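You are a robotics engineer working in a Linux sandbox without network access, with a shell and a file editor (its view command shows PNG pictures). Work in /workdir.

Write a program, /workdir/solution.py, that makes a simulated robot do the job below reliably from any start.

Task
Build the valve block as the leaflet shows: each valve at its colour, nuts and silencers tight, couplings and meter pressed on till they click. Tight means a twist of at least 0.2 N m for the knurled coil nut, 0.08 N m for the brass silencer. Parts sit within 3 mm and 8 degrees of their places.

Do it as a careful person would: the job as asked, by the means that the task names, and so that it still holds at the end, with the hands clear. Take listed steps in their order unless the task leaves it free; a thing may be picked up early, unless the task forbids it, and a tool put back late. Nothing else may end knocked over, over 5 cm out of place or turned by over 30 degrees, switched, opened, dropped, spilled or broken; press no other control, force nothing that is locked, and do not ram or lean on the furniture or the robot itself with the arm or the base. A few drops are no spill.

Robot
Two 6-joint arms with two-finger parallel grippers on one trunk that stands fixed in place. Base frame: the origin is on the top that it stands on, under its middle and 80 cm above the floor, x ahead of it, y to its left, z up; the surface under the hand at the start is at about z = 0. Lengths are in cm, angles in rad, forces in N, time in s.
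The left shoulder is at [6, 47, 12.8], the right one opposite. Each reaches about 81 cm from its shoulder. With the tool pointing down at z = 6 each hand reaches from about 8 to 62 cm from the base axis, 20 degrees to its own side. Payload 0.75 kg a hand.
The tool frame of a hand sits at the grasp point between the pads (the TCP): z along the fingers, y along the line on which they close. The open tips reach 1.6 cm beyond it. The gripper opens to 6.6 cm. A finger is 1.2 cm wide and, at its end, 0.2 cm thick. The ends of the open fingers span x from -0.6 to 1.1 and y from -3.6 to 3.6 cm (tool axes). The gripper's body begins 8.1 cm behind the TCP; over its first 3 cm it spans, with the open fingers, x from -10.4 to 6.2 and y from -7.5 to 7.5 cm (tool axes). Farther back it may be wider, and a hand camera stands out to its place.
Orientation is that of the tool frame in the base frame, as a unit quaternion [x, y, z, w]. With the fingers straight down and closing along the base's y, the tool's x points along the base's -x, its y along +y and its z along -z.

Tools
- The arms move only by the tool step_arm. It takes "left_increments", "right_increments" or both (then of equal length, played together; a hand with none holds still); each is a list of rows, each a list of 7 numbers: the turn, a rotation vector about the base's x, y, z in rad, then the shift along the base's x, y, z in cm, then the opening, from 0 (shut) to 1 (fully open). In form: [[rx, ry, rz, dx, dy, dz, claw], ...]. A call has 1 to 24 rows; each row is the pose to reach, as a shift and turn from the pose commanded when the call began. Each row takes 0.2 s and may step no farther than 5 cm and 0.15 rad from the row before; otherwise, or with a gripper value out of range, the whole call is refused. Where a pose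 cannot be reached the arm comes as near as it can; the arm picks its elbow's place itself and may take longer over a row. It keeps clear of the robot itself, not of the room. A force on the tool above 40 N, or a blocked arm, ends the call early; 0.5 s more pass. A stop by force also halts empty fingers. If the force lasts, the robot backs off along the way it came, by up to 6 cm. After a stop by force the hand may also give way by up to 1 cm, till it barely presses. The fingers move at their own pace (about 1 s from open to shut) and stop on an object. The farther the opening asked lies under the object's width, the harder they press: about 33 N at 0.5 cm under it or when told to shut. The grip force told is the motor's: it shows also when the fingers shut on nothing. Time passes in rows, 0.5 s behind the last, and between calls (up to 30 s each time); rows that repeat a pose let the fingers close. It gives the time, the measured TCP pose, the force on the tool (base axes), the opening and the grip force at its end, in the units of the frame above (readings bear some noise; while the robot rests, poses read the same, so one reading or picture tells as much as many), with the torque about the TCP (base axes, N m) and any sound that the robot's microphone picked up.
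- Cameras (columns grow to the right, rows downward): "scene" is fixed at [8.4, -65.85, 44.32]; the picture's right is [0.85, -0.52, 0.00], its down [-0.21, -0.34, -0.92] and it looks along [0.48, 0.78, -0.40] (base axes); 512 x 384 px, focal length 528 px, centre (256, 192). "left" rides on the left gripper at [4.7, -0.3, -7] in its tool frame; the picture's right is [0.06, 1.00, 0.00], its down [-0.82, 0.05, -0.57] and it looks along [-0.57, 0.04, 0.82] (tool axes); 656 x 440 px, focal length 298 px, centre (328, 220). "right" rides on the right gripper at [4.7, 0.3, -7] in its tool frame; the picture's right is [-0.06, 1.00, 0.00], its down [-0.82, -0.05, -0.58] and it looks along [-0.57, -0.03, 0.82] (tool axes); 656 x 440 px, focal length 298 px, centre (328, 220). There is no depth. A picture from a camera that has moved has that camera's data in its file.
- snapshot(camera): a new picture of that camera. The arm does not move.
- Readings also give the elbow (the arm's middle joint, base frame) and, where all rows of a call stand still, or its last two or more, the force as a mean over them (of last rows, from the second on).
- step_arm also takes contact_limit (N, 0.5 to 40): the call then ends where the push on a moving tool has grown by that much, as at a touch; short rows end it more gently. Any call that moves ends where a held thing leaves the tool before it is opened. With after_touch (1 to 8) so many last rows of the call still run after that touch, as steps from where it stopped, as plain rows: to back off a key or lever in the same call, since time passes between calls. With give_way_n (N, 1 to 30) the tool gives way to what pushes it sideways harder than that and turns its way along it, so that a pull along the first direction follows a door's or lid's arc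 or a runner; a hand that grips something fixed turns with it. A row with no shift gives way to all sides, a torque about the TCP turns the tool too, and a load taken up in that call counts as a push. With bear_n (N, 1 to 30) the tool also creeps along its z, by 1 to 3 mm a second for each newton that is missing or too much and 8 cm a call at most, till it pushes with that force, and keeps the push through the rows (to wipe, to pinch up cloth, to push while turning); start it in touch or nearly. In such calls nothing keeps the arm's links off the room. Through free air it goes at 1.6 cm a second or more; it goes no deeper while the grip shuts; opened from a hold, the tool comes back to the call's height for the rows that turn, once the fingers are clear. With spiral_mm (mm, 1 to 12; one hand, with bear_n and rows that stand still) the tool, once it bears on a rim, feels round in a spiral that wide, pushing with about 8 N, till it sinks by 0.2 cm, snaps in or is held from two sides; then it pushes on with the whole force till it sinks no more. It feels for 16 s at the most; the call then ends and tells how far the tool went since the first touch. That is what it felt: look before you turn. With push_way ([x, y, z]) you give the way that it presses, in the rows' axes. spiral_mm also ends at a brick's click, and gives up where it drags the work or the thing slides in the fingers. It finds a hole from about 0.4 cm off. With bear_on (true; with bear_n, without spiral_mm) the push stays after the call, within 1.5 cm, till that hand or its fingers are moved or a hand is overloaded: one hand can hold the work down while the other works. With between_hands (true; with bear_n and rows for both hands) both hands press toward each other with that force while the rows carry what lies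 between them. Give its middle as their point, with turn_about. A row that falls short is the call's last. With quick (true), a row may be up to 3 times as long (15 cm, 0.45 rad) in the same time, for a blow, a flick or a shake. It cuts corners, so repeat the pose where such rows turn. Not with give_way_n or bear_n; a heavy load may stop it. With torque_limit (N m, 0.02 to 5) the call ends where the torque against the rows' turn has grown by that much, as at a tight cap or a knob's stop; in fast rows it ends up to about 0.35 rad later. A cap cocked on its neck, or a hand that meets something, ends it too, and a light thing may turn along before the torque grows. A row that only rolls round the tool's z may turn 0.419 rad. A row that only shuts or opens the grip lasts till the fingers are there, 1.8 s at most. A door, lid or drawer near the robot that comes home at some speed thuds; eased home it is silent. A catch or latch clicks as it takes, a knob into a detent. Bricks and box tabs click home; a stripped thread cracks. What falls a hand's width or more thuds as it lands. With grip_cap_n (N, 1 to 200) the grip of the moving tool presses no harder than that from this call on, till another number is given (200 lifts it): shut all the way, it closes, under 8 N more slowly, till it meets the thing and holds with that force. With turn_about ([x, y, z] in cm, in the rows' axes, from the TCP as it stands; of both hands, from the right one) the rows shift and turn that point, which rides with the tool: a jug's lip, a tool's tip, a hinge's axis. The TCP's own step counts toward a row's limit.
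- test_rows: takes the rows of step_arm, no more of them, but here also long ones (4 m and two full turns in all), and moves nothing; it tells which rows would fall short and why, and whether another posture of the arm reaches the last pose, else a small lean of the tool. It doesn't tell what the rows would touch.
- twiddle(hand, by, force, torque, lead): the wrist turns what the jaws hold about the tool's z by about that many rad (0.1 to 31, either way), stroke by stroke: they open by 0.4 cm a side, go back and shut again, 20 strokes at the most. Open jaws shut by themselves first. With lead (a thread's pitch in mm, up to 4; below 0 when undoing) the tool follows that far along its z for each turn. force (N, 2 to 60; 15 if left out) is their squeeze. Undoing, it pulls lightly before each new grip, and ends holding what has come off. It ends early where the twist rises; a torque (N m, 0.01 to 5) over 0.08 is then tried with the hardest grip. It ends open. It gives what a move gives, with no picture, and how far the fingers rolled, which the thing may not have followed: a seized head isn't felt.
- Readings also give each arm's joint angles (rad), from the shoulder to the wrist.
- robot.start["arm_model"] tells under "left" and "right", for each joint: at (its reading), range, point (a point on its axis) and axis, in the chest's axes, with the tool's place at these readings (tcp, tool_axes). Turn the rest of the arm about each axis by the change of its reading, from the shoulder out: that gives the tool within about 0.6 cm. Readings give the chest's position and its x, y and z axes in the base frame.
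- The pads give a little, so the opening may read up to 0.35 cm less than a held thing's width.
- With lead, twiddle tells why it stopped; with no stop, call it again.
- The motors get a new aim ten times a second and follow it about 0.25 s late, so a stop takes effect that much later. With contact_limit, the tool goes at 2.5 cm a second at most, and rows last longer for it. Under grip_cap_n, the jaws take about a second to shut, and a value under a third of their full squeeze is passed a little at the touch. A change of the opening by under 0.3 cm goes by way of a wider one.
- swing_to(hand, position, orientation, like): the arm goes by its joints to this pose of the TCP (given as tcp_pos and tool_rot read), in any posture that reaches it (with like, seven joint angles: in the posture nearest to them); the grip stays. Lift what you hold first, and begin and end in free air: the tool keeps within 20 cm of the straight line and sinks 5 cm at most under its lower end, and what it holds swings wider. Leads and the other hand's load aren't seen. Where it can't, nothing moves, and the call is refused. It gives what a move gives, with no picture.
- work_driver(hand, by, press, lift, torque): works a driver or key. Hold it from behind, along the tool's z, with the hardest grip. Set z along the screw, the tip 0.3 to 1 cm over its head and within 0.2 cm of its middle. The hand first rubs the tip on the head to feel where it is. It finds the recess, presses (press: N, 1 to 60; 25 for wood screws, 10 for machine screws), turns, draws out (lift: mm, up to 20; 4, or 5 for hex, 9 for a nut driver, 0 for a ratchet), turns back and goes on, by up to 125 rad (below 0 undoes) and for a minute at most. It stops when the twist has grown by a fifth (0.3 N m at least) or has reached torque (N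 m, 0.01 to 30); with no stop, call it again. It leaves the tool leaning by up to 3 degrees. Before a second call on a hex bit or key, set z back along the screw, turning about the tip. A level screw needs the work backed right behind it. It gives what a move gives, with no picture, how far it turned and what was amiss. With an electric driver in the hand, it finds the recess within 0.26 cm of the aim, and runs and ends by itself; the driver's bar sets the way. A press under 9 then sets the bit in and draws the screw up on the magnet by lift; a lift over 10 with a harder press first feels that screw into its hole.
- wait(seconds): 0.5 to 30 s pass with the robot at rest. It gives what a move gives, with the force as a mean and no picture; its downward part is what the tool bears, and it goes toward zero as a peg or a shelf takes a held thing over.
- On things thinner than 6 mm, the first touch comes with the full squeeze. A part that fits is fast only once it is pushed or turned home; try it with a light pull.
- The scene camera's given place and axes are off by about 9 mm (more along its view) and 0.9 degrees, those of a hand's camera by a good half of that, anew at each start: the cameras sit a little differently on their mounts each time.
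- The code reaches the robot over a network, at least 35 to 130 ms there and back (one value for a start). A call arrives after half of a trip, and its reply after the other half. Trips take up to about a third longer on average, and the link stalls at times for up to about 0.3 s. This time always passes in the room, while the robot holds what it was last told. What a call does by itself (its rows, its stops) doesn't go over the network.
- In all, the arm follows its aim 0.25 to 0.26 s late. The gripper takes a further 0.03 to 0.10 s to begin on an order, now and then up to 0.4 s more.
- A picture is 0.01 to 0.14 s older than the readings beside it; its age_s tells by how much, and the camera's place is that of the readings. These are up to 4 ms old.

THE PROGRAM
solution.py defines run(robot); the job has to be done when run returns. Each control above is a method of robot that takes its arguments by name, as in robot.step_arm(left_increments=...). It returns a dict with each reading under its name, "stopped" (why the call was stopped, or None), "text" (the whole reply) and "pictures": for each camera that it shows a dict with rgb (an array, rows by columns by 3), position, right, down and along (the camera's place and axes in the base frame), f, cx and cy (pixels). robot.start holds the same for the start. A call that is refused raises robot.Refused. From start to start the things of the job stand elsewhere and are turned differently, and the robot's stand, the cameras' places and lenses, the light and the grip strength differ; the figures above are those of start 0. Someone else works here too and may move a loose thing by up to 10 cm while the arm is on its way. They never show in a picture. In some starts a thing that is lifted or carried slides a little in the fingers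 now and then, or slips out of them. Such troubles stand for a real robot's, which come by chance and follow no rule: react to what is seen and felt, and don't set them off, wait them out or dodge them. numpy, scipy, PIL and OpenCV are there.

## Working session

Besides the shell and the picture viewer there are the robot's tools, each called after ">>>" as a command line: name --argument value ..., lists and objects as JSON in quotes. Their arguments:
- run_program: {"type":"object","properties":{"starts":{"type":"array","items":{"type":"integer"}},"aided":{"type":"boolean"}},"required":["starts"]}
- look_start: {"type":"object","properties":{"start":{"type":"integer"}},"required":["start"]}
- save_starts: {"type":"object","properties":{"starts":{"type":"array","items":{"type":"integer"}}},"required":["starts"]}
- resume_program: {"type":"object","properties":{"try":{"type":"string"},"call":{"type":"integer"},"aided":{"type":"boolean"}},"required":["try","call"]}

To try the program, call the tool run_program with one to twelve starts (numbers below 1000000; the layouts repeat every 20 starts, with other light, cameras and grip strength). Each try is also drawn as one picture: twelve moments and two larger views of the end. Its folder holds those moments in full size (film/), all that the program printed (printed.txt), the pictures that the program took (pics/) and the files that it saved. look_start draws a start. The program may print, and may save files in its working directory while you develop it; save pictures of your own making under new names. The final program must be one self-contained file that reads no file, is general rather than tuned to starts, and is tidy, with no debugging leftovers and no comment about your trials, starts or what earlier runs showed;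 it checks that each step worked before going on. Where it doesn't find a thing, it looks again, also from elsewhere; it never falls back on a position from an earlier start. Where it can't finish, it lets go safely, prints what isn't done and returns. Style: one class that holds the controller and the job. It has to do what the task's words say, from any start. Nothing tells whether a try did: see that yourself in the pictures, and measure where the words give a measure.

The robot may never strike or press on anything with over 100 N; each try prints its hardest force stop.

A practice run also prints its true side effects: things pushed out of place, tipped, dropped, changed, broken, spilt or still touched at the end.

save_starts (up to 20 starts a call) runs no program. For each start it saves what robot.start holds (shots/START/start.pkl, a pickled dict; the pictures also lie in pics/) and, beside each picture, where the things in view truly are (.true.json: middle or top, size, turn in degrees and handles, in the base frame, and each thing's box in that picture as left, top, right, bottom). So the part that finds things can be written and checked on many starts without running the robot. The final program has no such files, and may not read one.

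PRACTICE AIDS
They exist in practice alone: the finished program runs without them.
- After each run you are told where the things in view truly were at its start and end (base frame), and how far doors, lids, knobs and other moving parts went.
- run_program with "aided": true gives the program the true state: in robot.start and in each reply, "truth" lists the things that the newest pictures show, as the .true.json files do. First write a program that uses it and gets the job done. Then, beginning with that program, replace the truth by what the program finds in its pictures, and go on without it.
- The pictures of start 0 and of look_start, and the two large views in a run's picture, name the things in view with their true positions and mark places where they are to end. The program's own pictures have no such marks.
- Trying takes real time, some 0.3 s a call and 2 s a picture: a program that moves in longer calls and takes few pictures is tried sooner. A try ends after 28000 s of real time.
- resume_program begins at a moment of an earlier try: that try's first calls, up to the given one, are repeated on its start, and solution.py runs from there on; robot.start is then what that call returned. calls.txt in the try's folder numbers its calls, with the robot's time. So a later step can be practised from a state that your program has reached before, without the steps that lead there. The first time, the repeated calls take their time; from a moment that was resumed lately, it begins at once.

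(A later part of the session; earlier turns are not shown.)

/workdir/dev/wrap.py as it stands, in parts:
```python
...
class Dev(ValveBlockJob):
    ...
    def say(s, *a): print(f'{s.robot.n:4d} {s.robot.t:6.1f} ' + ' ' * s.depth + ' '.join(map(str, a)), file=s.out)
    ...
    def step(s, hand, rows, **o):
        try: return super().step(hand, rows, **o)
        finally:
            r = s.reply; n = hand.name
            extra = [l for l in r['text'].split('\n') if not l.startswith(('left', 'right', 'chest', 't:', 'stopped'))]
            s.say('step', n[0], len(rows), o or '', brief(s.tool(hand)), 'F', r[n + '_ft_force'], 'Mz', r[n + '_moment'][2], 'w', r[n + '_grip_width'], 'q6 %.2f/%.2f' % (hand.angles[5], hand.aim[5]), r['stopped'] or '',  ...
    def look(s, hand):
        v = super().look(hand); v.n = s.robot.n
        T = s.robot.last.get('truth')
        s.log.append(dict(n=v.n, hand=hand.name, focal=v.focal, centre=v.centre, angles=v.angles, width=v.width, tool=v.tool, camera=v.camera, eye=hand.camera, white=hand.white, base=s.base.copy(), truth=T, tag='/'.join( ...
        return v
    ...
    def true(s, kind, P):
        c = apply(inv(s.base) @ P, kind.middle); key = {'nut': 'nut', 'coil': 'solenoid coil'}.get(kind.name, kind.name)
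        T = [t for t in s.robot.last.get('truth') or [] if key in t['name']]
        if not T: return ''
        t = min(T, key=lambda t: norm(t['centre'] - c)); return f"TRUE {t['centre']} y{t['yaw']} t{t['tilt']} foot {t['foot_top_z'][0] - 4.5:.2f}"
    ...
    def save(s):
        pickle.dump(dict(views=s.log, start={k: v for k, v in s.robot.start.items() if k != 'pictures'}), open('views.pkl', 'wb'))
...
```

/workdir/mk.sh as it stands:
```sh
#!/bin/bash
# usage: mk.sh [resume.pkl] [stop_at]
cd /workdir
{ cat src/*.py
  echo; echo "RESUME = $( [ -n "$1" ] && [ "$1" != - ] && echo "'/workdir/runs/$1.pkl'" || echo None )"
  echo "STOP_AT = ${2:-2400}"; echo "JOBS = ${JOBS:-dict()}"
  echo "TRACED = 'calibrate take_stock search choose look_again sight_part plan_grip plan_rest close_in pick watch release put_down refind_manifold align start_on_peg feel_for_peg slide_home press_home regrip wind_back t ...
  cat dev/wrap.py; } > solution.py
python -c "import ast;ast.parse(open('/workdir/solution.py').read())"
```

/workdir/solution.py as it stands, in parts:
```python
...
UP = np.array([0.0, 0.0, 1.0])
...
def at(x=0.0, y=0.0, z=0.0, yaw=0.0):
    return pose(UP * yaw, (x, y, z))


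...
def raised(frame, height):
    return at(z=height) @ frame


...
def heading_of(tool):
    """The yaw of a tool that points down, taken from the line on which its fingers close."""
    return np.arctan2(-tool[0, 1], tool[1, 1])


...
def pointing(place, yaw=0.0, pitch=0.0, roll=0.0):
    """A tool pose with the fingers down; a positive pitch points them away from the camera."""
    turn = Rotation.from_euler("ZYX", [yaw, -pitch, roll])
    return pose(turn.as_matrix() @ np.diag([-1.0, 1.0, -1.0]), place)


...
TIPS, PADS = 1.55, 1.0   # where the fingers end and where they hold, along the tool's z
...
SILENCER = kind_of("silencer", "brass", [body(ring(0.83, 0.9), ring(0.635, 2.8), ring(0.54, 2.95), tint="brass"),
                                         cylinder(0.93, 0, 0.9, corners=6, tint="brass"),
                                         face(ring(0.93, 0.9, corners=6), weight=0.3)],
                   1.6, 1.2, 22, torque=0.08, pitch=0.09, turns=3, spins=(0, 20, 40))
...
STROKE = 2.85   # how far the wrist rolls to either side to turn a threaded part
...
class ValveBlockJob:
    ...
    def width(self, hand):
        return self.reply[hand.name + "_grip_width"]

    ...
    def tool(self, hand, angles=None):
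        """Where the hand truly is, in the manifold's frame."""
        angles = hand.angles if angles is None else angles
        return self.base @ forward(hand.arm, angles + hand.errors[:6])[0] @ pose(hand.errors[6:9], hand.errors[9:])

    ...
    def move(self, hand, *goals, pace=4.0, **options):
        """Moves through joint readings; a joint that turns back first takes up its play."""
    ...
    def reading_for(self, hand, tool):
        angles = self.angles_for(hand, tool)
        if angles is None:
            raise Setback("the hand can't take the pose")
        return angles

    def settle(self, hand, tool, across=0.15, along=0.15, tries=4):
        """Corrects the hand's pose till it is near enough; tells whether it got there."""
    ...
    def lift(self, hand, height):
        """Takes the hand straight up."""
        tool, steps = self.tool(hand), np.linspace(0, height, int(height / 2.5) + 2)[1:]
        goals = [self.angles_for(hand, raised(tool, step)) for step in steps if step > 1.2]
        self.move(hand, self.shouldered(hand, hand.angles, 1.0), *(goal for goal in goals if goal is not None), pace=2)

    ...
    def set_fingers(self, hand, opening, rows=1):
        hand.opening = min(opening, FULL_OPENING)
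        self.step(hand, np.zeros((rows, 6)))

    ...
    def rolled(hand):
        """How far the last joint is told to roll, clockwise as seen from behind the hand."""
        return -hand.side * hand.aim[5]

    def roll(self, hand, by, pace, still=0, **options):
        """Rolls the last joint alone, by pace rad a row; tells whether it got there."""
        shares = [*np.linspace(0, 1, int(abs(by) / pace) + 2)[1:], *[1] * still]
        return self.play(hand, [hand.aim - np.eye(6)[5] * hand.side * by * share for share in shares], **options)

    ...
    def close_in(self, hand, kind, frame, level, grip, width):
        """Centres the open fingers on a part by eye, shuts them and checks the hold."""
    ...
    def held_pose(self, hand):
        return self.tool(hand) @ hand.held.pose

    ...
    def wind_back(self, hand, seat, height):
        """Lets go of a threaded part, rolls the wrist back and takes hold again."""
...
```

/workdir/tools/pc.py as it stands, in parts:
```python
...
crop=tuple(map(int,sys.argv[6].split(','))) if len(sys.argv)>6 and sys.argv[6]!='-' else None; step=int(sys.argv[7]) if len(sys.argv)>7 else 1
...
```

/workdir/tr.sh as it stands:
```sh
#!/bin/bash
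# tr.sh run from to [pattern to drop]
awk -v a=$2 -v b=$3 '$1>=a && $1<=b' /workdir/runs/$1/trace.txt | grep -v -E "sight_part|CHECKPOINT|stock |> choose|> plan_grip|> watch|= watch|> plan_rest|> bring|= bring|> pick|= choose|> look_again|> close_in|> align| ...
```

View /tmp/a.png

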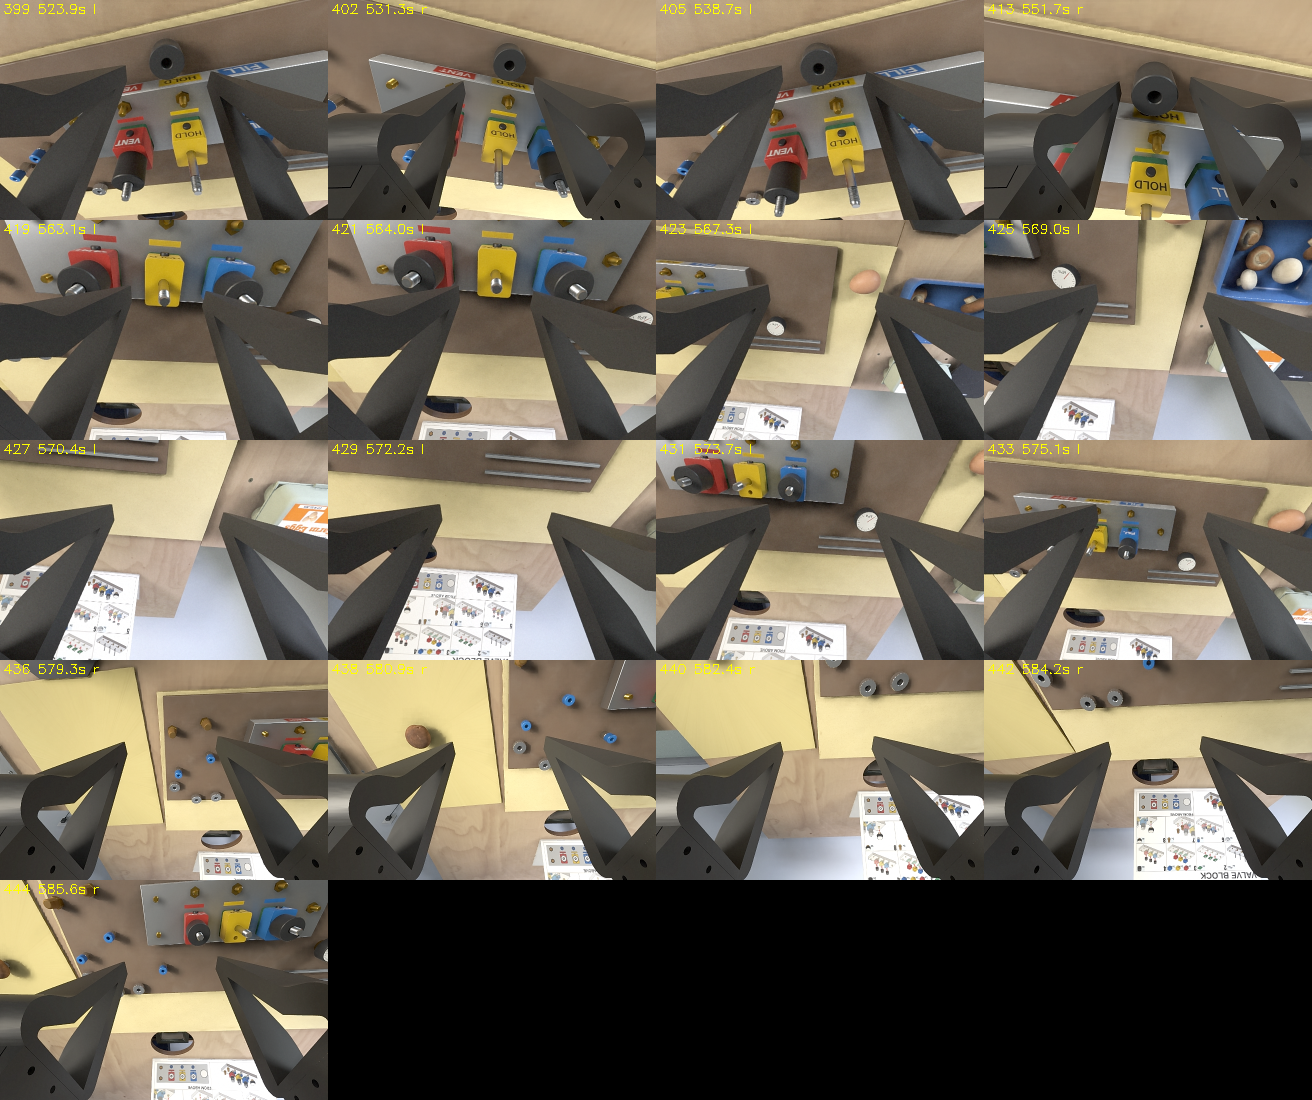

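```bash
cd /workdir && python tools/pc.py 023_start709 445 480 4 .5 && python - <<'E'
from PIL import Image
import glob
F=sorted(glob.glob('/workdir/runs/023_start709/film/*.png')); print(F[7:])
I=[Image.open(f).convert('RGB') for f in (F[8],F[9])]; w,h=I[0].size; print(w,h)
M=Image.new('RGB',(2*w,h)); [M.paste(im,(i*w,0)) for i,im in enumerate(I)]; M.resize((int(2*w*1.3),int(h*1.3))).save('/tmp/b.png')
E
```

```text
17
['/workdir/runs/023_start709/film/07_524s.png', '/workdir/runs/023_start709/film/08_681s.png', '/workdir/runs/023_start709/film/09_845s.png', '/workdir/runs/023_start709/film/10_990s.png', '/workdir/runs/023_start709/film/11_1157s.png']
640 400
```

View /tmp/a.png

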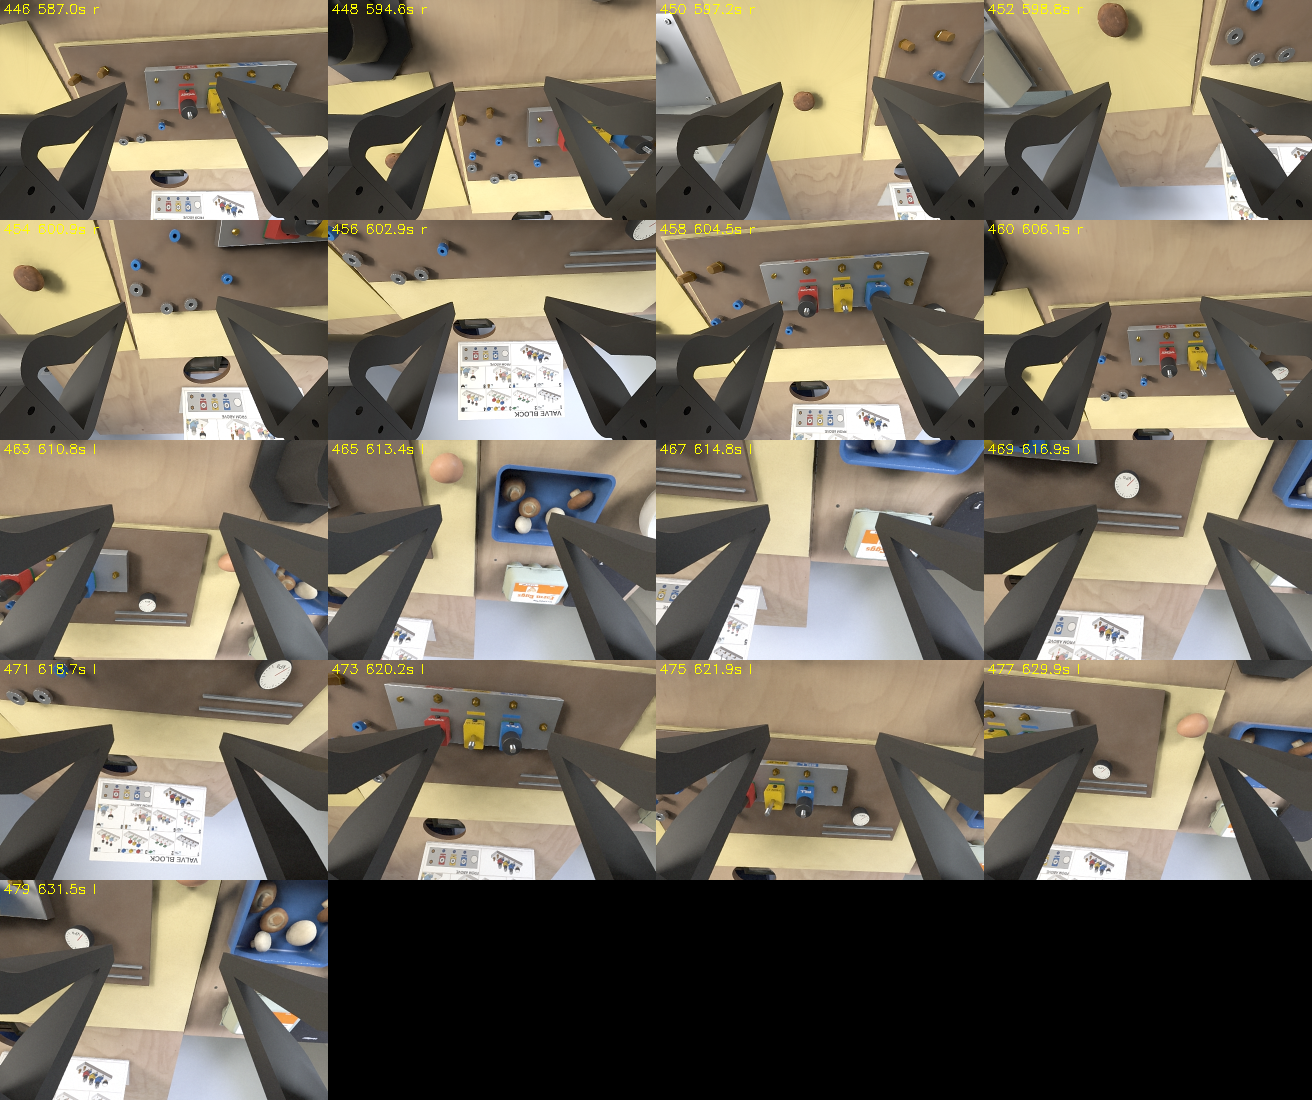

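View /tmp/b.png

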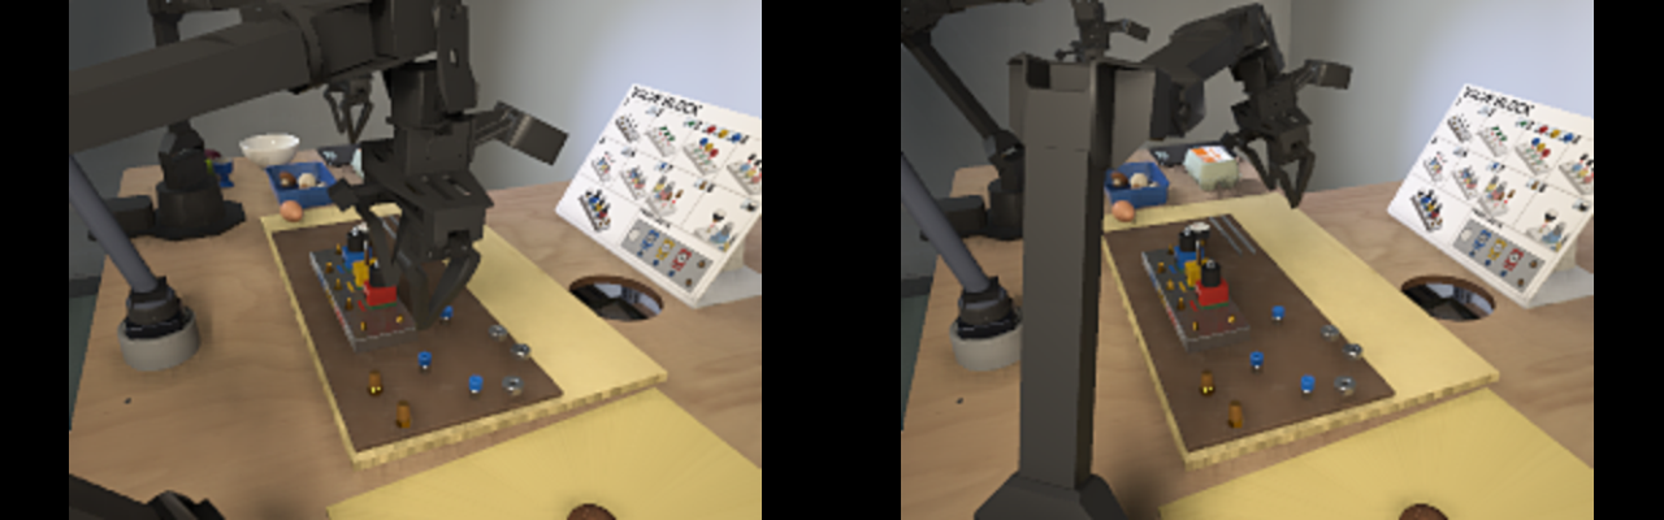

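```bash
cd /workdir && python - <<'E'
from PIL import Image,ImageDraw
import glob
R=[707,717,702,713,704,710,712,714,715,716,718]
M=Image.new('RGB',(4*400,3*330))
for i,r in enumerate(R):
    im=Image.open(f'runs/023_start{r}/film.png').convert('RGB').crop((53,600,587,1000))
    im=im.crop((80,90,420,370)).resize((400,330),Image.LANCZOS); ImageDraw.Draw(im).text((3,3),str(r),fill=(255,0,0)); M.paste(im,(i%4*400,i//4*330))
M.save('/tmp/b.png')
E
python tools/pc.py 023_start712 830 1290 10 .55 208,60,448,300 2
```

```text
39
```

View /tmp/a.png

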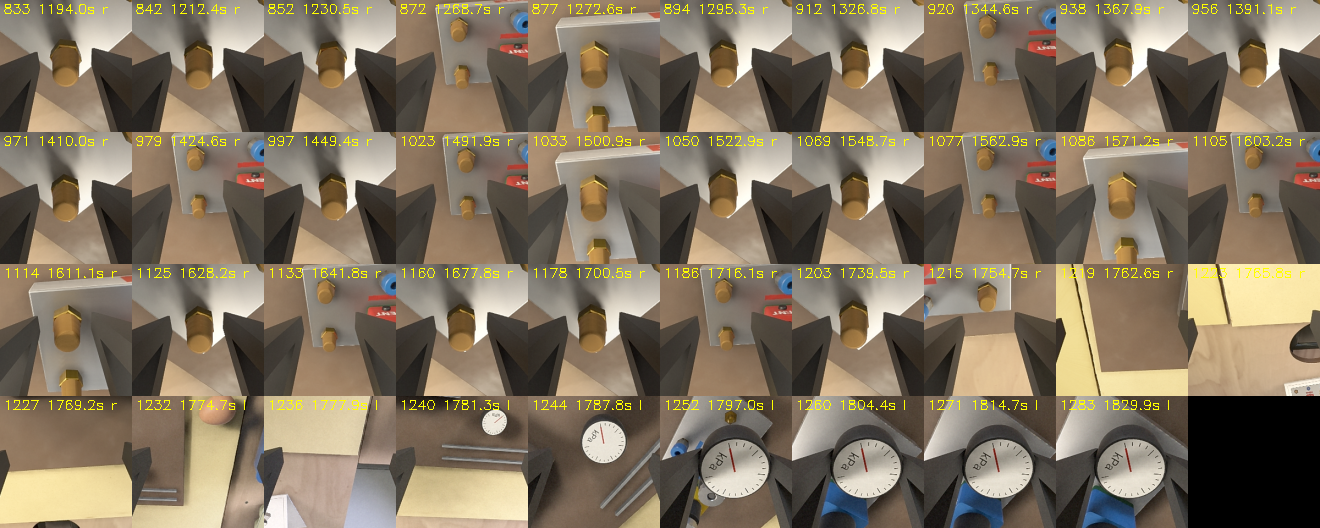

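```bash
cd /workdir && cp solution.py dev/final_v9.py && python - <<'E'
L=[l.split() for l in open('/workdir/runs/023_start712/calls.txt')]
t=0; s=''
for n,tt,_,k in L:
    if 805<=int(n)<=925: s+= f' [{n}:S]' if k=='snapshot' else f' {float(tt)-t:.1f}'
    t=float(tt)
print(s)
E
JOBS='{s:[15,16] for s in range(700,720)}' ./mk.sh - 700
```

```text
 6.2 2.4 [807:S] 1.7 1.4 1.0 1.0 [812:S] 1.3 1.8 2.6 [816:S] 1.9 1.3 1.0 [820:S] 1.6 1.0 2.2 [824:S] 3.9 1.0 1.8 3.4 1.0 1.4 0.9 1.0 [833:S] 1.1 8.6 1.0 1.7 3.4 1.0 1.4 [841:S] [842:S] 1.2 7.4 1.0 1.8 3.4 0.9 1.0 1.2 [851:S] [852:S] 1.2 6.2 1.6 1.6 1.0 1.8 3.6 0.9 1.2 1.0 [863:S] 1.3 6.3 1.6 1.6 2.2 1.4 2.2 1.4 [872:S] 0.9 [874:S] 1.6 1.2 [877:S] 1.3 3.3 1.6 1.6 1.0 1.8 3.6 1.2 1.2 1.0 0.9 1.0 [890:S] 1.1 0.9 1.0 [894:S] 1.1 5.0 1.6 1.6 1.6 5.6 1.5 1.6 1.0 1.8 3.6 1.2 0.9 1.2 [909:S] 1.1 0.9 [912:S] 1.3 8.7 1.4 2.1 2.2 [918:S] 1.9 [920:S] 1.6 1.2 1.1 1.0 1.0
```

>>> run_program --starts '[712,713,714,717]' --aided true

```text
start 712: the program ran to its end; ended at 851 s after 578 calls; force stops 0; side effects: none; picture: runs/024_start712/film.png
truly, at the start (base frame, cm): valve gasket middle [37.1, 21.0, 3.3], turned -90.0 degrees; blue valve middle [16.3, 15.2, 3.6], turned 60.0 degrees; solenoid coil middle [45.2, 12.7, 2.7], turned -100.0 degrees; valve gasket middle [37.1, 14.5, 3.3], turned -90.0 degrees; yellow valve middle [29.5, 28.7, 2.7], turned 68.0 degrees; solenoid coil middle [47.0, -6.4, 2.7], turned -136.0 degrees; valve gasket middle [37.1, 8.0, 3.3], turned -90.0 degrees; red valve middle [22.6, 20.5, 3.6], turned -90.0 degrees; solenoid coil middle [15.7, -22.8, 3.6], turned 10.0 degrees; knurled coil nut middle [42.0, -20.9, 2.1], turned -132.0 degrees; outlet coupling middle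 [32.0, -15.6, 3.6], turned -139.0 degrees; knurled coil nut middle [36.5, -25.5, 3.0], turned -90.0 degrees; outlet coupling middle [30.0, -27.3, 3.6], turned -90.0 degrees; knurled coil nut middle [41.3, -33.0, 2.5], turned -57.0 degrees; outlet coupling middle [31.3, -33.0, 3.6], turned -31.0 degrees; brass silencer middle [26.9, -23.1, 3.8], turned 99.0 degrees
truly, at the end (base frame, cm): valve gasket middle [37.2, 21.0, 3.3], turned -90.0 degrees; blue valve middle [16.3, 15.3, 3.6], turned 60.0 degrees; solenoid coil middle [45.2, 12.7, 2.7], turned -100.0 degrees; valve gasket middle [37.1, 14.5, 3.3], turned -90.0 degrees; yellow valve middle [29.5, 28.7, 2.7], turned 68.0 degrees; solenoid coil middle [47.0, -6.4, 2.7], turned -136.0 degrees; valve gasket middle [37.1, 8.0, 3.3], turned -90.0 degrees; red valve middle [22.7, 20.6, 3.6], turned -90.0 degrees; solenoid coil middle [15.5, -22.7, 3.6], turned 10.0 degrees; knurled coil nut middle [41.9, -20.9, 2.1], turned -133.0 degrees; outlet coupling middle [31.9, -15.6, 3.6], turned -139.0 degrees; knurled coil nut middle [36.3, -25.5, 3.0], turned -90.0 degrees; outlet coupling middle [29.8, -27.3, 3.6], turned -90.0 degrees; knurled coil nut middle [41.2, -33.0, 2.5], turned -56.0 degrees; outlet coupling middle [31.1, -33.0, 3.6], turned -31.0 degrees; brass silencer middle [20.4, -16.0, 6.0], turned 69.0 degrees
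CUT OFF
silencer: it slipped out of the fingers [194, 244, 289]x6; silencer: the fingers slide off it [440]x1;
sil112 cpu 33 MB 199

start 713: the program ran to its end; ended at 355 s after 222 calls; force stops 0; side effects: none; picture: runs/024_start713/film.png
truly, at the start (base frame, cm): valve gasket middle [42.1, 26.0, 3.3], turned -90.0 degrees; blue valve middle [27.4, 19.0, 3.6], turned 167.0 degrees; solenoid coil middle [49.2, 31.8, 2.7], turned -75.0 degrees; valve gasket middle [42.1, 19.5, 3.3], turned -90.0 degrees; yellow valve middle [32.8, 25.1, 3.6], turned -116.0 degrees; solenoid coil middle [39.1, 31.7, 3.1], turned 151.0 degrees; valve gasket middle [42.1, 13.0, 3.3], turned -90.0 degrees; red valve middle [20.4, 25.3, 3.6], turned 179.0 degrees; solenoid coil middle [49.6, -8.3, 2.7], turned -159.0 degrees; knurled coil nut middle [49.4, -15.1, 2.1], turned -176.0 degrees; outlet coupling middle [41.4, -13.7, 3.6], turned -163.0 degrees; knurled coil nut middle [49.1, -21.6, 2.1], turned -21.0 degrees; outlet coupling middle [34.6, -21.3, 3.6], turned 127.0 degrees; knurled coil nut middle [47.0, -26.4, 2.7], turned 94.0 degrees; outlet coupling middle [32.3, -25.3, 3.6], turned -173.0 degrees; brass silencer middle [25.7, -17.0, 3.8], turned 79.0 degrees
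truly, at the end (base frame, cm): valve gasket middle [42.1, 26.0, 3.3], turned -90.0 degrees; blue valve middle [27.4, 19.1, 3.6], turned 167.0 degrees; solenoid coil middle [49.2, 31.8, 2.7], turned -75.0 degrees; valve gasket middle [42.1, 19.5, 3.3], turned -90.0 degrees; yellow valve middle [32.9, 25.1, 3.6], turned -116.0 degrees; solenoid coil middle [39.2, 31.7, 3.1], turned 152.0 degrees; valve gasket middle [42.1, 13.0, 3.3], turned -90.0 degrees; red valve middle [20.5, 25.4, 3.6], turned 179.0 degrees; solenoid coil middle [49.6, -8.3, 2.7], turned -159.0 degrees; knurled coil nut middle [49.4, -15.1, 2.1], turned -176.0 degrees; outlet coupling middle [41.4, -13.7, 3.6], turned -163.0 degrees; knurled coil nut middle [49.1, -21.6, 2.1], turned -21.0 degrees; outlet coupling middle [34.6, -21.3, 3.6], turned 127.0 degrees; knurled coil nut middle [47.0, -26.3, 2.7], turned 94.0 degrees; outlet coupling middle [32.3, -25.3, 3.6], turned -173.0 degrees; brass silencer middle [25.8, -11.8, 6.0], turned 36.0 degrees
The valve block is built. [222]x1;
sil152 sil141 cpu 29 MB 200

start 714: the program ran to its end; ended at 258 s after 164 calls; force stops 0; side effects: none; picture: runs/024_start714/film.png
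truly, at the start (base frame, cm): valve gasket middle [37.1, 21.0, 3.3], turned -90.0 degrees; blue valve middle [15.3, 16.2, 3.6], turned -35.0 degrees; solenoid coil middle [42.0, -7.7, 2.7], turned 75.0 degrees; valve gasket middle [37.1, 14.5, 3.3], turned -90.0 degrees; yellow valve middle [30.9, 26.4, 3.3], turned -116.0 degrees; solenoid coil middle [25.9, -33.5, 3.6], turned 116.0 degrees; valve gasket middle [37.1, 8.0, 3.3], turned -90.0 degrees; red valve middle [27.4, 19.4, 3.6], turned -18.0 degrees; solenoid coil middle [36.6, -7.2, 3.6], turned 174.0 degrees; knurled coil nut middle [36.5, -19.5, 3.0], turned -90.0 degrees; outlet coupling middle [31.6, -20.8, 3.6], turned -135.0 degrees; knurled coil nut middle [36.5, -25.5, 3.0], turned -90.0 degrees; outlet coupling middle [32.4, -25.8, 3.6], turned 158.0 degrees; knurled coil nut middle [41.8, -30.2, 2.1], turned -23.0 degrees; outlet coupling middle [30.0, -32.1, 3.6], turned -90.0 degrees; brass silencer middle [17.1, -26.7, 3.8], turned 156.0 degrees
truly, at the end (base frame, cm): blue valve middle [15.3, 16.2, 3.6], turned -35.0 degrees; solenoid coil middle [42.0, -7.7, 2.7], turned 75.0 degrees; solenoid coil middle [25.8, -33.6, 3.6], turned 116.0 degrees; red valve middle [27.4, 19.4, 3.6], turned -18.0 degrees; solenoid coil middle [36.5, -7.3, 3.6], turned 174.0 degrees; knurled coil nut middle [36.4, -19.6, 3.0], turned -90.0 degrees; outlet coupling middle [31.5, -20.9, 3.6], turned -135.0 degrees; knurled coil nut middle [36.4, -25.6, 3.0], turned -90.0 degrees; outlet coupling middle [32.3, -25.9, 3.6], turned 158.0 degrees; knurled coil nut middle [41.8, -30.2, 2.1], turned -23.0 degrees; outlet coupling middle [29.9, -32.2, 3.6], turned -90.0 degrees; brass silencer middle [20.7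, -16.9, 6.0], turned 148.0 degrees; brass silencer middle [25.9, -17.0, 6.0], turned 86.0 degrees; egg middle [19.8, 30.7, 3.4], turned -167.0 degrees; small brown mushroom middle [25.5, 46.0, 2.0], turned 42.0 degrees; mushroom punnet middle [25.0, 48.5, 2.5], turned -90.0 degrees
The valve block is built. [164]x1;
sil96 sil103 cpu 22 MB 200

start 717: the program ran to its end; ended at 286 s after 181 calls; force stops 0; side effects: none; picture: runs/024_start717/film.png
truly, at the start (base frame, cm): valve gasket middle [47.1, 16.0, 3.3], turned -90.0 degrees; blue valve middle [34.8, 8.4, 3.6], turned -180.0 degrees; solenoid coil middle [55.7, -1.1, 2.7], turned 167.0 degrees; valve gasket middle [47.1, 9.5, 3.3], turned -90.0 degrees; yellow valve middle [40.5, 20.7, 3.4], turned -22.0 degrees; solenoid coil middle [44.8, -5.4, 3.6], turned -97.0 degrees; valve gasket middle [47.1, 3.0, 3.3], turned -90.0 degrees; red valve middle [27.7, 12.4, 3.6], turned 48.0 degrees; solenoid coil middle [52.5, -31.8, 2.7], turned -81.0 degrees; knurled coil nut middle [44.6, -19.0, 3.0], turned -55.0 degrees; outlet coupling middle [36.5, -28.6, 3.6], turned -94.0 degrees; knurled coil nut middle [46.7, -31.6, 3.0], turned -91.0 degrees; outlet coupling middle [42.6, -30.7, 3.6], turned -40.0 degrees; knurled coil nut middle [46.5, -36.5, 3.0], turned -90.0 degrees; outlet coupling middle [37.1, -37.8, 3.6], turned 109.0 degrees; brass silencer middle [28.2, -28.6, 3.8], turned 60.0 degrees
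truly, at the end (base frame, cm): valve gasket middle [47.0, 15.9, 3.3], turned -90.0 degrees; blue valve middle [34.7, 8.3, 3.6], turned -180.0 degrees; solenoid coil middle [55.7, -1.2, 2.7], turned 167.0 degrees; valve gasket middle [47.0, 9.4, 3.3], turned -90.0 degrees; yellow valve middle [40.4, 20.7, 3.4], turned -22.0 degrees; solenoid coil middle [44.7, -5.5, 3.6], turned -97.0 degrees; valve gasket middle [47.0, 2.9, 3.3], turned -90.0 degrees; red valve middle [27.6, 12.3, 3.6], turned 48.0 degrees; solenoid coil middle [52.4, -31.9, 2.7], turned -81.0 degrees; knurled coil nut middle [44.5, -19.1, 3.0], turned -55.0 degrees; outlet coupling middle [36.4, -28.7, 3.6], turned -94.0 degrees; knurled coil nut middle [46.6, -31.7, 3.0], turned -91.0 degrees; outlet coupling middle [42.5, -30.8, 3.6], turned -40.0 degrees; knurled coil nut middle [46.4, -36.6, 3.0], turned -90.0 degrees; outlet coupling middle [37.0, -37.9, 3.6], turned 109.0 degrees; brass silencer middle [30.5, -22.1, 6.0], turned 44.0 degrees
silencer: it isn't home [174]x1; The valve block is built. [181]x1;
sil105 sil119 cpu 23 MB 200
```

```bash
cd /workdir && cp dev/final_v9.py solution.py && ./tr.sh 024_start712 140 200 | cut -c1-200 | grep -v "note close" | head -90
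```

```text
 141 212.7 step r 1 <-4.14 -11.87 3.09 y-135 t0.2> F [2.0, 5.9, 0.0] Mz -0.06 w 1.42 q6 -2.85/-2.84 
 141 212.7 = close_in {kind=silencer pose=<0.15 -0.00 2.74 y-130 t0.0> width=1.42} 
 142 219.7 step r 24 {'torque_limit': 0.084} <-4.14 -12.17 3.16 y-101 t0.4> F [0.3, 0.5, -1.1] Mz 0.01 w 1.4 q6 2.83/2.85 
 142 219.7 > wind_back right silencer@(-4.1, -11.8, 0) 0.25
 143 220.7 step r 1 <-4.10 -11.93 3.17 y-101 t0.4> F [-0.5, 1.1, -3.0] Mz 0.04 w 2.98 q6 2.83/2.85 
 144 222.5 step r 6 <-4.16 -12.09 5.56 y-101 t0.6> F [0.9, -0.3, -5.8] Mz -0.05 w 2.98 q6 2.84/2.85 
 145 225.8 step r 14 {'torque_limit': 0.25} <-3.97 -11.71 6.10 y-135 t0.4> F [3.8, 8.0, 0.2] Mz 0.04 w 2.98 q6 -2.85/-2.85 
 145 225.8 > regrip right silencer@(-4.1, -11.8, 0) <-4.10 -11.80 0.25 y0 t0.0>
 146 226.8 step r 2 <-4.02 -11.68 5.16 y-135 t0.5> F [0.9, 0.4, 4.2] Mz -0.01 w 2.98 q6 -2.85/-2.85 
 147 228.0 step r 3 <-4.03 -11.77 3.10 y-135 t0.5> F [-0.2, 1.3, 3.1] Mz 0.06 w 2.98 q6 -2.85/-2.85 
 149 229.3 step r 1 <-4.04 -11.78 3.03 y-135 t0.6> F [0.0, 1.2, 6.0] Mz 0.03 w 1.4 q6 -2.85/-2.85 
 149 229.3 = close_in {kind=silencer pose=<-0.04 0.00 2.77 y-165 t0.0> width=1.40} 
 150 235.1 step r 24 {'torque_limit': 0.084} <-4.06 -11.76 2.90 y-101 t0.2> F [0.8, 1.0, 4.0] Mz -0.01 w 1.4 q6 2.83/2.85 
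 150 235.1 > wind_back right silencer@(-4.1, -11.8, 0) 0.17
 151 236.1 step r 1 <-4.07 -11.73 2.88 y-101 t0.1> F [0.9, 2.8, 3.2] Mz 0.0 w 3.0 q6 2.84/2.85 
 152 237.9 step r 6 <-4.20 -12.00 5.06 y-101 t0.6> F [0.0, 0.0, -5.7] Mz 0.03 w 3.0 q6 2.84/2.85 
 153 241.3 step r 14 {'torque_limit': 0.25} <-4.05 -11.72 5.47 y-135 t0.3> F [4.1, 7.1, -0.8] Mz 0.07 w 3.0 q6 -2.85/-2.85 
 153 241.3 > regrip right silencer@(-4.1, -11.8, 0) <-4.10 -11.80 0.17 y0 t0.0>
 154 242.3 step r 2 <-4.10 -11.74 4.93 y-135 t0.4> F [0.1, 1.2, 3.3] Mz 0.04 w 3.0 q6 -2.85/-2.84 
 155 243.5 step r 3 <-4.06 -11.80 2.95 y-135 t0.3> F [1.3, 0.5, 3.6] Mz -0.03 w 3.0 q6 -2.85/-2.84 
 157 244.8 step r 1 <-4.09 -11.80 2.84 y-135 t0.3> F [0.9, -0.4, 2.9] Mz -0.01 w 1.42 q6 -2.84/-2.84 
 157 244.8 = close_in {kind=silencer pose=<-0.01 0.00 2.67 y-141 t0.0> width=1.42} 
 158 253.8 step r 24 {'torque_limit': 0.084} <-4.12 -11.76 2.77 y-100 t0.3> F [0.6, 1.5, 3.8] Mz 0.12 w 1.4 q6 2.82/2.85 
 158 253.8 > tighten right 0.08
 159 255.4 step r 5 <-4.11 -11.75 2.76 y-104 t0.4> F [1.1, 1.9, 5.5] Mz 0.09 w 1.4 q6 2.89/2.91 
 160 257.0 step r 5 <-4.11 -11.74 2.76 y-107 t0.3> F [1.4, 2.0, 4.4] Mz 0.09 w 1.4 q6 2.95/2.97 
 160 257.0 = tighten 0.05 
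 160 257.0 > wind_back right silencer@(-4.1, -11.8, 0) 0.08
 161 258.0 step r 1 <-4.10 -11.78 2.75 y-108 t0.2> F [-0.9, -0.2, 2.1] Mz 0.07 w 3.0 q6 2.96/2.97 
 162 259.8 step r 6 <-4.22 -12.01 4.88 y-108 t0.6> F [0.5, 0.7, -6.6] Mz -0.01 w 3.0 q6 2.96/2.97 
 163 263.4 step r 15 {'torque_limit': 0.25} <-4.04 -11.68 5.30 y-135 t0.3> F [2.7, 5.2, -0.7] Mz 0.06 w 3.0 q6 -2.85/-2.85 
 163 263.4 > regrip right silencer@(-4.1, -11.8, 0) <-4.10 -11.80 0.08 y0 t0.0>
 164 264.3 step r 2 <-4.05 -11.61 4.71 y-135 t0.3> F [-0.3, 0.6, 3.0] Mz 0.01 w 3.0 q6 -2.86/-2.85 
 165 265.3 step r 2 <-4.14 -11.79 4.59 y-135 t0.1> F [2.8, 7.3, -1.4] Mz 0.01 w 3.0 q6 -2.86/-2.85 
 166 266.5 step r 3 <-4.23 -11.79 2.67 y-135 t0.1> F [0.4, 0.7, 4.2] Mz -0.02 w 3.0 q6 -2.85/-2.84 
 167 267.5 step r 2 <-4.24 -11.93 2.70 y-135 t0.2> F [4.0, 8.2, -0.9] Mz -0.02 w 3.0 q6 -2.85/-2.84 
 169 268.6 step r 2 <-4.16 -12.00 2.72 y-135 t0.2> F [1.3, 3.3, -4.3] Mz 0.03 w 3.0 q6 -2.85/-2.84 
 171 270.0 step r 1 <-4.19 -11.94 2.81 y-135 t0.0> F [0.6, 3.2, 0.1] Mz -0.01 w 1.4 q6 -2.85/-2.84 
 171 270.0 = close_in {kind=silencer pose=<0.22 0.00 2.73 y-120 t0.0> width=1.40} 
 172 274.0 step r 24 {'torque_limit': 0.084} <-4.03 -12.04 2.97 y98 t0.7> F [-1.4, -4.1, 0.6] Mz -0.13 w 1.38 q6 -0.61/-0.61 row 11 : the torque grew by the amount asked
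 172 274.0 > tighten right 0.08
 173 275.6 step r 5 <-4.04 -12.04 2.97 y96 t0.6> F [-0.3, 0.8, 0.1] Mz 0.17 w 1.38 q6 -0.59/-0.55 
 174 277.1 step r 5 <-4.05 -11.99 2.96 y92 t0.7> F [0.8, 1.8, 4.5] Mz 0.03 w 1.36 q6 -0.52/-0.49 
 175 278.7 step r 5 <-4.05 -11.96 2.97 y89 t0.8> F [1.3, 2.6, 0.5] Mz 0.17 w 1.36 q6 -0.46/-0.43 
 176 280.3 step r 5 <-4.06 -12.00 2.97 y85 t0.7> F [-0.7, -2.1, 0.2] Mz 0.03 w 1.38 q6 -0.39/-0.37 
 177 281.9 step r 5 <-4.07 -11.98 2.98 y82 t0.9> F [-1.4, -1.5, -0.3] Mz 0.08 w 1.38 q6 -0.34/-0.31 
 178 283.5 step r 5 <-4.07 -11.98 2.98 y79 t1.0> F [1.7, 3.8, 3.3] Mz 0.03 w 1.36 q6 -0.27/-0.25 
 179 285.1 step r 5 <-4.08 -12.00 2.99 y76 t0.9> F [0.2, 0.1, -0.4] Mz 0.15 w 1.36 q6 -0.22/-0.19 
 180 286.6 step r 5 <-4.10 -12.00 3.00 y72 t1.1> F [-0.3, 1.6, 2.7] Mz 0.1 w 1.36 q6 -0.15/-0.13 
 181 288.2 step r 5 <-4.10 -12.00 3.00 y68 t1.1> F [-0.8, -3.5, -1.3] Mz 0.08 w 1.36 q6 -0.09/-0.07 
 181 288.2 = tighten 0.09 
 181 288.2 > wind_back right silencer@(-4.1, -11.8, 0) 0.04
 182 289.2 step r 1 <-4.07 -11.60 3.00 y68 t1.1> F [-1.1, -2.3, 0.0] Mz -0.03 w 2.96 q6 -0.08/-0.07 
 183 291.0 step r 6 <-4.08 -11.69 5.32 y67 t1.1> F [0.6, 0.8, -5.4] Mz 0.01 w 2.96 q6 -0.07/-0.07 
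 184 293.2 step r 7 {'torque_limit': 0.25} <-4.08 -11.66 5.94 y-133 t0.9> F [-2.1, -3.0, -0.6] Mz -0.03 w 2.96 q6 -2.87/-2.85 
 184 293.2 > regrip right silencer@(-4.1, -11.8, 0) <-4.10 -11.80 0.04 y0 t0.0>
 185 294.4 step r 3 <-4.05 -11.51 4.54 y-133 t0.9> F [0.4, 1.3, 2.8] Mz 0.02 w 2.96 q6 -2.89/-2.86 
 186 295.4 step r 2 <-4.13 -11.83 4.05 y-133 t1.1> F [3.1, 7.5, -0.7] Mz 0.07 w 2.96 q6 -2.89/-2.86 
 187 296.3 step r 2 <-4.14 -11.87 4.36 y-133 t0.5> F [4.0, 7.8, -0.8] Mz -0.03 w 2.96 q6 -2.88/-2.85 
 188 297.5 step r 3 <-4.20 -11.89 2.69 y-134 t0.3> F [1.2, 0.2, 3.5] Mz 0.04 w 2.96 q6 -2.88/-2.85 
 190 298.7 step r 2 <-4.23 -11.88 2.51 y-134 t0.5> F [-2.7, -5.8, 0.1] Mz -0.08 w 2.96 q6 -2.88/-2.85 
 191 299.6 step r 2 <-4.11 -11.62 2.68 y-133 t0.4> F [-0.9, -1.5, 0.5] Mz -0.02 w 2.96 q6 -2.88/-2.85 
 193 300.8 step r 1 <-4.20 -11.56 2.65 y-133 t0.4> F [-2.6, -5.4, -0.8] Mz -0.01 w 1.44 q6 -2.88/-2.85 
 193 300.8 = close_in {kind=silencer pose=<0.19 0.00 2.60 y-178 t0.0> width=1.44} 
 194 304.3 step r 24 {'torque_limit': 0.084} <-3.41 -12.42 2.56 y114 t0.6> F [-1.9, -2.7, -1.5] Mz 0.01 w 0.0 q6 -0.92/-0.92 row 9 : the held thing left the tool
 194 304.3 ! screw_home Setback('it slipped out of the fingers')
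 194 304.3 PRINT silencer: it slipped out of the fingers
 194 304.3 > let_go silencer@(-4.1, -11.8, 0) True
 195 305.7 step r 3 <-3.39 -12.37 2.56 y113 t0.5> F [-0.1, 1.3, 1.3] Mz 0.01 w 1.5 q6 -0.91/-0.92 
 196 307.9 step r 8 <-3.45 -12.44 7.86 y114 t0.5> F [-0.9, 1.4, -5.3] Mz 0.04 w 1.5 q6 -0.92/-0.92 
 196 307.9 > return_to silencer@(-4.1, -11.8, 0)
 197 312.7 step r 21 <-4.05 -11.68 10.10 y0 t2.2> F [-3.4, -6.9, -2.7] Mz 0.03 w 3.0 q6 1.08/1.08 
 199 313.9 step r 1 <-3.92 -11.78 10.05 y-1 t0.6> F [0.4, 2.4, -0.8] Mz -0.02 w 3.0 q6 1.10/1.09 
 199 313.9 > inspect right silencer@(-4.1, -11.8, 0)
 200 313.9 = inspect <-4.10 -11.80 0.10 y41 t0.0> 
 200 313.9 = return_to (right, <-4.10 -11.80 0.10 y41 t0.0>) 
 200 313.9 > regrip right silencer@(-4.1, -11.8, 0) <-4.10 -11.80 0.10 y41 t0.0>
```

```bash
cd /workdir && python - <<'E'
s=open('dev/wrap.py').read()
s=s.replace("""'w', r[n + '_grip_width'], 'q6""","""'w', r[n + '_grip_width'], 'g', r[n + '_gripper_force'], s.spin(hand), 'q6""")
s=s.replace("""    def look(s, hand):""","""    def spin(s, hand):
        if not (hand.held and hand.held.kind.torque): return ''
        t = s.true(hand.held.kind, s.held_pose(hand)); return t[t.find('] y') + 2:] if t else ''
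    def look(s, hand):""",1)
open('dev/wrap.py','w').write(s)
E
cat > dev/exp1.py <<'E'

def _probe(s, hand, n, by, limit):
    for i in range(n):
        s.roll(hand, by, 0.05, still=3); a = s.reply[hand.name + '_moment'][2]
        W = [s.robot.wait(seconds=1.5)[hand.name + '_moment'][2] for _ in range(2)]
        s.say('PROBE', i, 'aim %.2f q %.2f' % (s.rolled(hand), -hand.side * hand.angles[5]), 'Mz', a, W, 'w', s.width(hand), s.spin(hand), s.reply.get('heard'))
        if np.mean(W) > limit: break
def _screw(s, hand, seat):
    kind, turns = seat.kind, 0
    height = np.clip(s.held_pose(hand)[2, 3], seat.place[2], seat.peg - 0.44)
    goal = kind.turns * 2 * np.pi - 0.7
    while True:
        by = min(STROKE - s.rolled(hand), goal - turns); s.roll(hand, by, 0.245); turns += by
        if turns > goal - .01: break
        s.wind_back(hand, seat, max(seat.place[2], height - kind.pitch * turns / 2 / np.pi))
    s.wind_back(hand, seat, seat.place[2] + .03)
    s.say('PROBE normal grip')
    try: _probe(s, hand, 16, 0.1, .45)
    except Setback as e: s.say('PROBE', e)
    hand.held = None; s.set_fingers(hand, kind.width + 1.4); s.lift(hand, 2.5)
    s.roll(hand, (-1.2 if kind is SILENCER else -STROKE) - s.rolled(hand) - 1.0 * (kind is SILENCER), 0.41)
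    frame = at(*seat.place); spin = heading_of(s.tool(hand))
    grip = pointing(UP * ((0.3 if kind is SILENCER else 0.2) + TIPS - PADS), spin) @ at(-0.38, 0, -PADS)
    s.settle(hand, raised(frame @ grip, 2.8), 0.2, 0.5, 3); s.move(hand, s.reading_for(hand, frame @ grip), pace=1)
    hand.held = s.close_in(hand, kind, frame, frame[2, 3], grip, kind.width + .15 * (kind is SILENCER))
    s.say('PROBE firm grip')
    _probe(s, hand, 14, 0.1, .3 if kind is SILENCER else .45)
    return True
Dev.screw_home = _screw
E
JOBS='{712:[0,3,6,9,16],719:[0,3,6,9,16]}' ./mk.sh - 900 && cat dev/exp1.py >> solution.py && python -c "import solution"
```

```text
(no output)
```

>>> run_program --starts '[712]' --aided true

```text
start 712: the program ran to its end; ended at 754 s after 462 calls; force stops 0; side effects: none; picture: runs/025_start712/film.png
truly, at the start (base frame, cm): valve gasket middle [37.1, 21.0, 3.3], turned -90.0 degrees; blue valve middle [16.3, 15.2, 3.6], turned 60.0 degrees; solenoid coil middle [45.2, 12.7, 2.7], turned -100.0 degrees; valve gasket middle [37.1, 14.5, 3.3], turned -90.0 degrees; yellow valve middle [29.5, 28.7, 2.7], turned 68.0 degrees; solenoid coil middle [47.0, -6.4, 2.7], turned -136.0 degrees; valve gasket middle [37.1, 8.0, 3.3], turned -90.0 degrees; red valve middle [22.6, 20.5, 3.6], turned -90.0 degrees; solenoid coil middle [15.7, -22.8, 3.6], turned 10.0 degrees; knurled coil nut middle [42.0, -20.9, 2.1], turned -132.0 degrees; outlet coupling middle [32.0, -15.6, 3.6], turned -139.0 degrees; knurled coil nut middle [36.5, -25.5, 3.0], turned -90.0 degrees; outlet coupling middle [30.0, -27.3, 3.6], turned -90.0 degrees; knurled coil nut middle [41.3, -33.0, 2.5], turned -57.0 degrees; outlet coupling middle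 [31.3, -33.0, 3.6], turned -31.0 degrees; brass silencer middle [26.9, -23.1, 3.8], turned 99.0 degrees
truly, at the end (base frame, cm): valve gasket middle [24.9, 0.4, 4.8], turned -90.0 degrees; blue valve middle [24.9, 0.4, 6.4], turned -93.0 degrees; solenoid coil middle [45.2, 12.5, 2.7], turned -100.0 degrees; valve gasket middle [37.1, 14.1, 3.3], turned -90.0 degrees; yellow valve middle [29.5, 28.5, 2.7], turned 68.0 degrees; solenoid coil middle [47.0, -6.6, 2.7], turned -136.0 degrees; valve gasket middle [37.1, 7.6, 3.3], turned -90.0 degrees; red valve middle [22.6, 20.1, 3.6], turned -90.0 degrees; solenoid coil middle [24.9, 0.4, 9.0], turned -13.0 degrees; knurled coil nut middle [42.0, -21.1, 2.1], turned -132.0 degrees; outlet coupling middle [31.9, -16.0, 3.6], turned -139.0 degrees; knurled coil nut middle [24.9, 0.4, 11.0], turned -134.0 degrees; outlet coupling middle [29.9, -27.7, 3.6], turned -90.0 degrees; knurled coil nut middle [16.5, -0.2, 3.0], turned -32.0 degrees; outlet coupling middle [31.1, -33.4, 3.6], turned -31.0 degrees; brass silencer middle [26.8, -23.5, 3.8], turned 98.0 degrees
The valve block is built. [462]x1;
gas44 blu44 coi34 nut334 sil234 cpu 34 MB 200
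```

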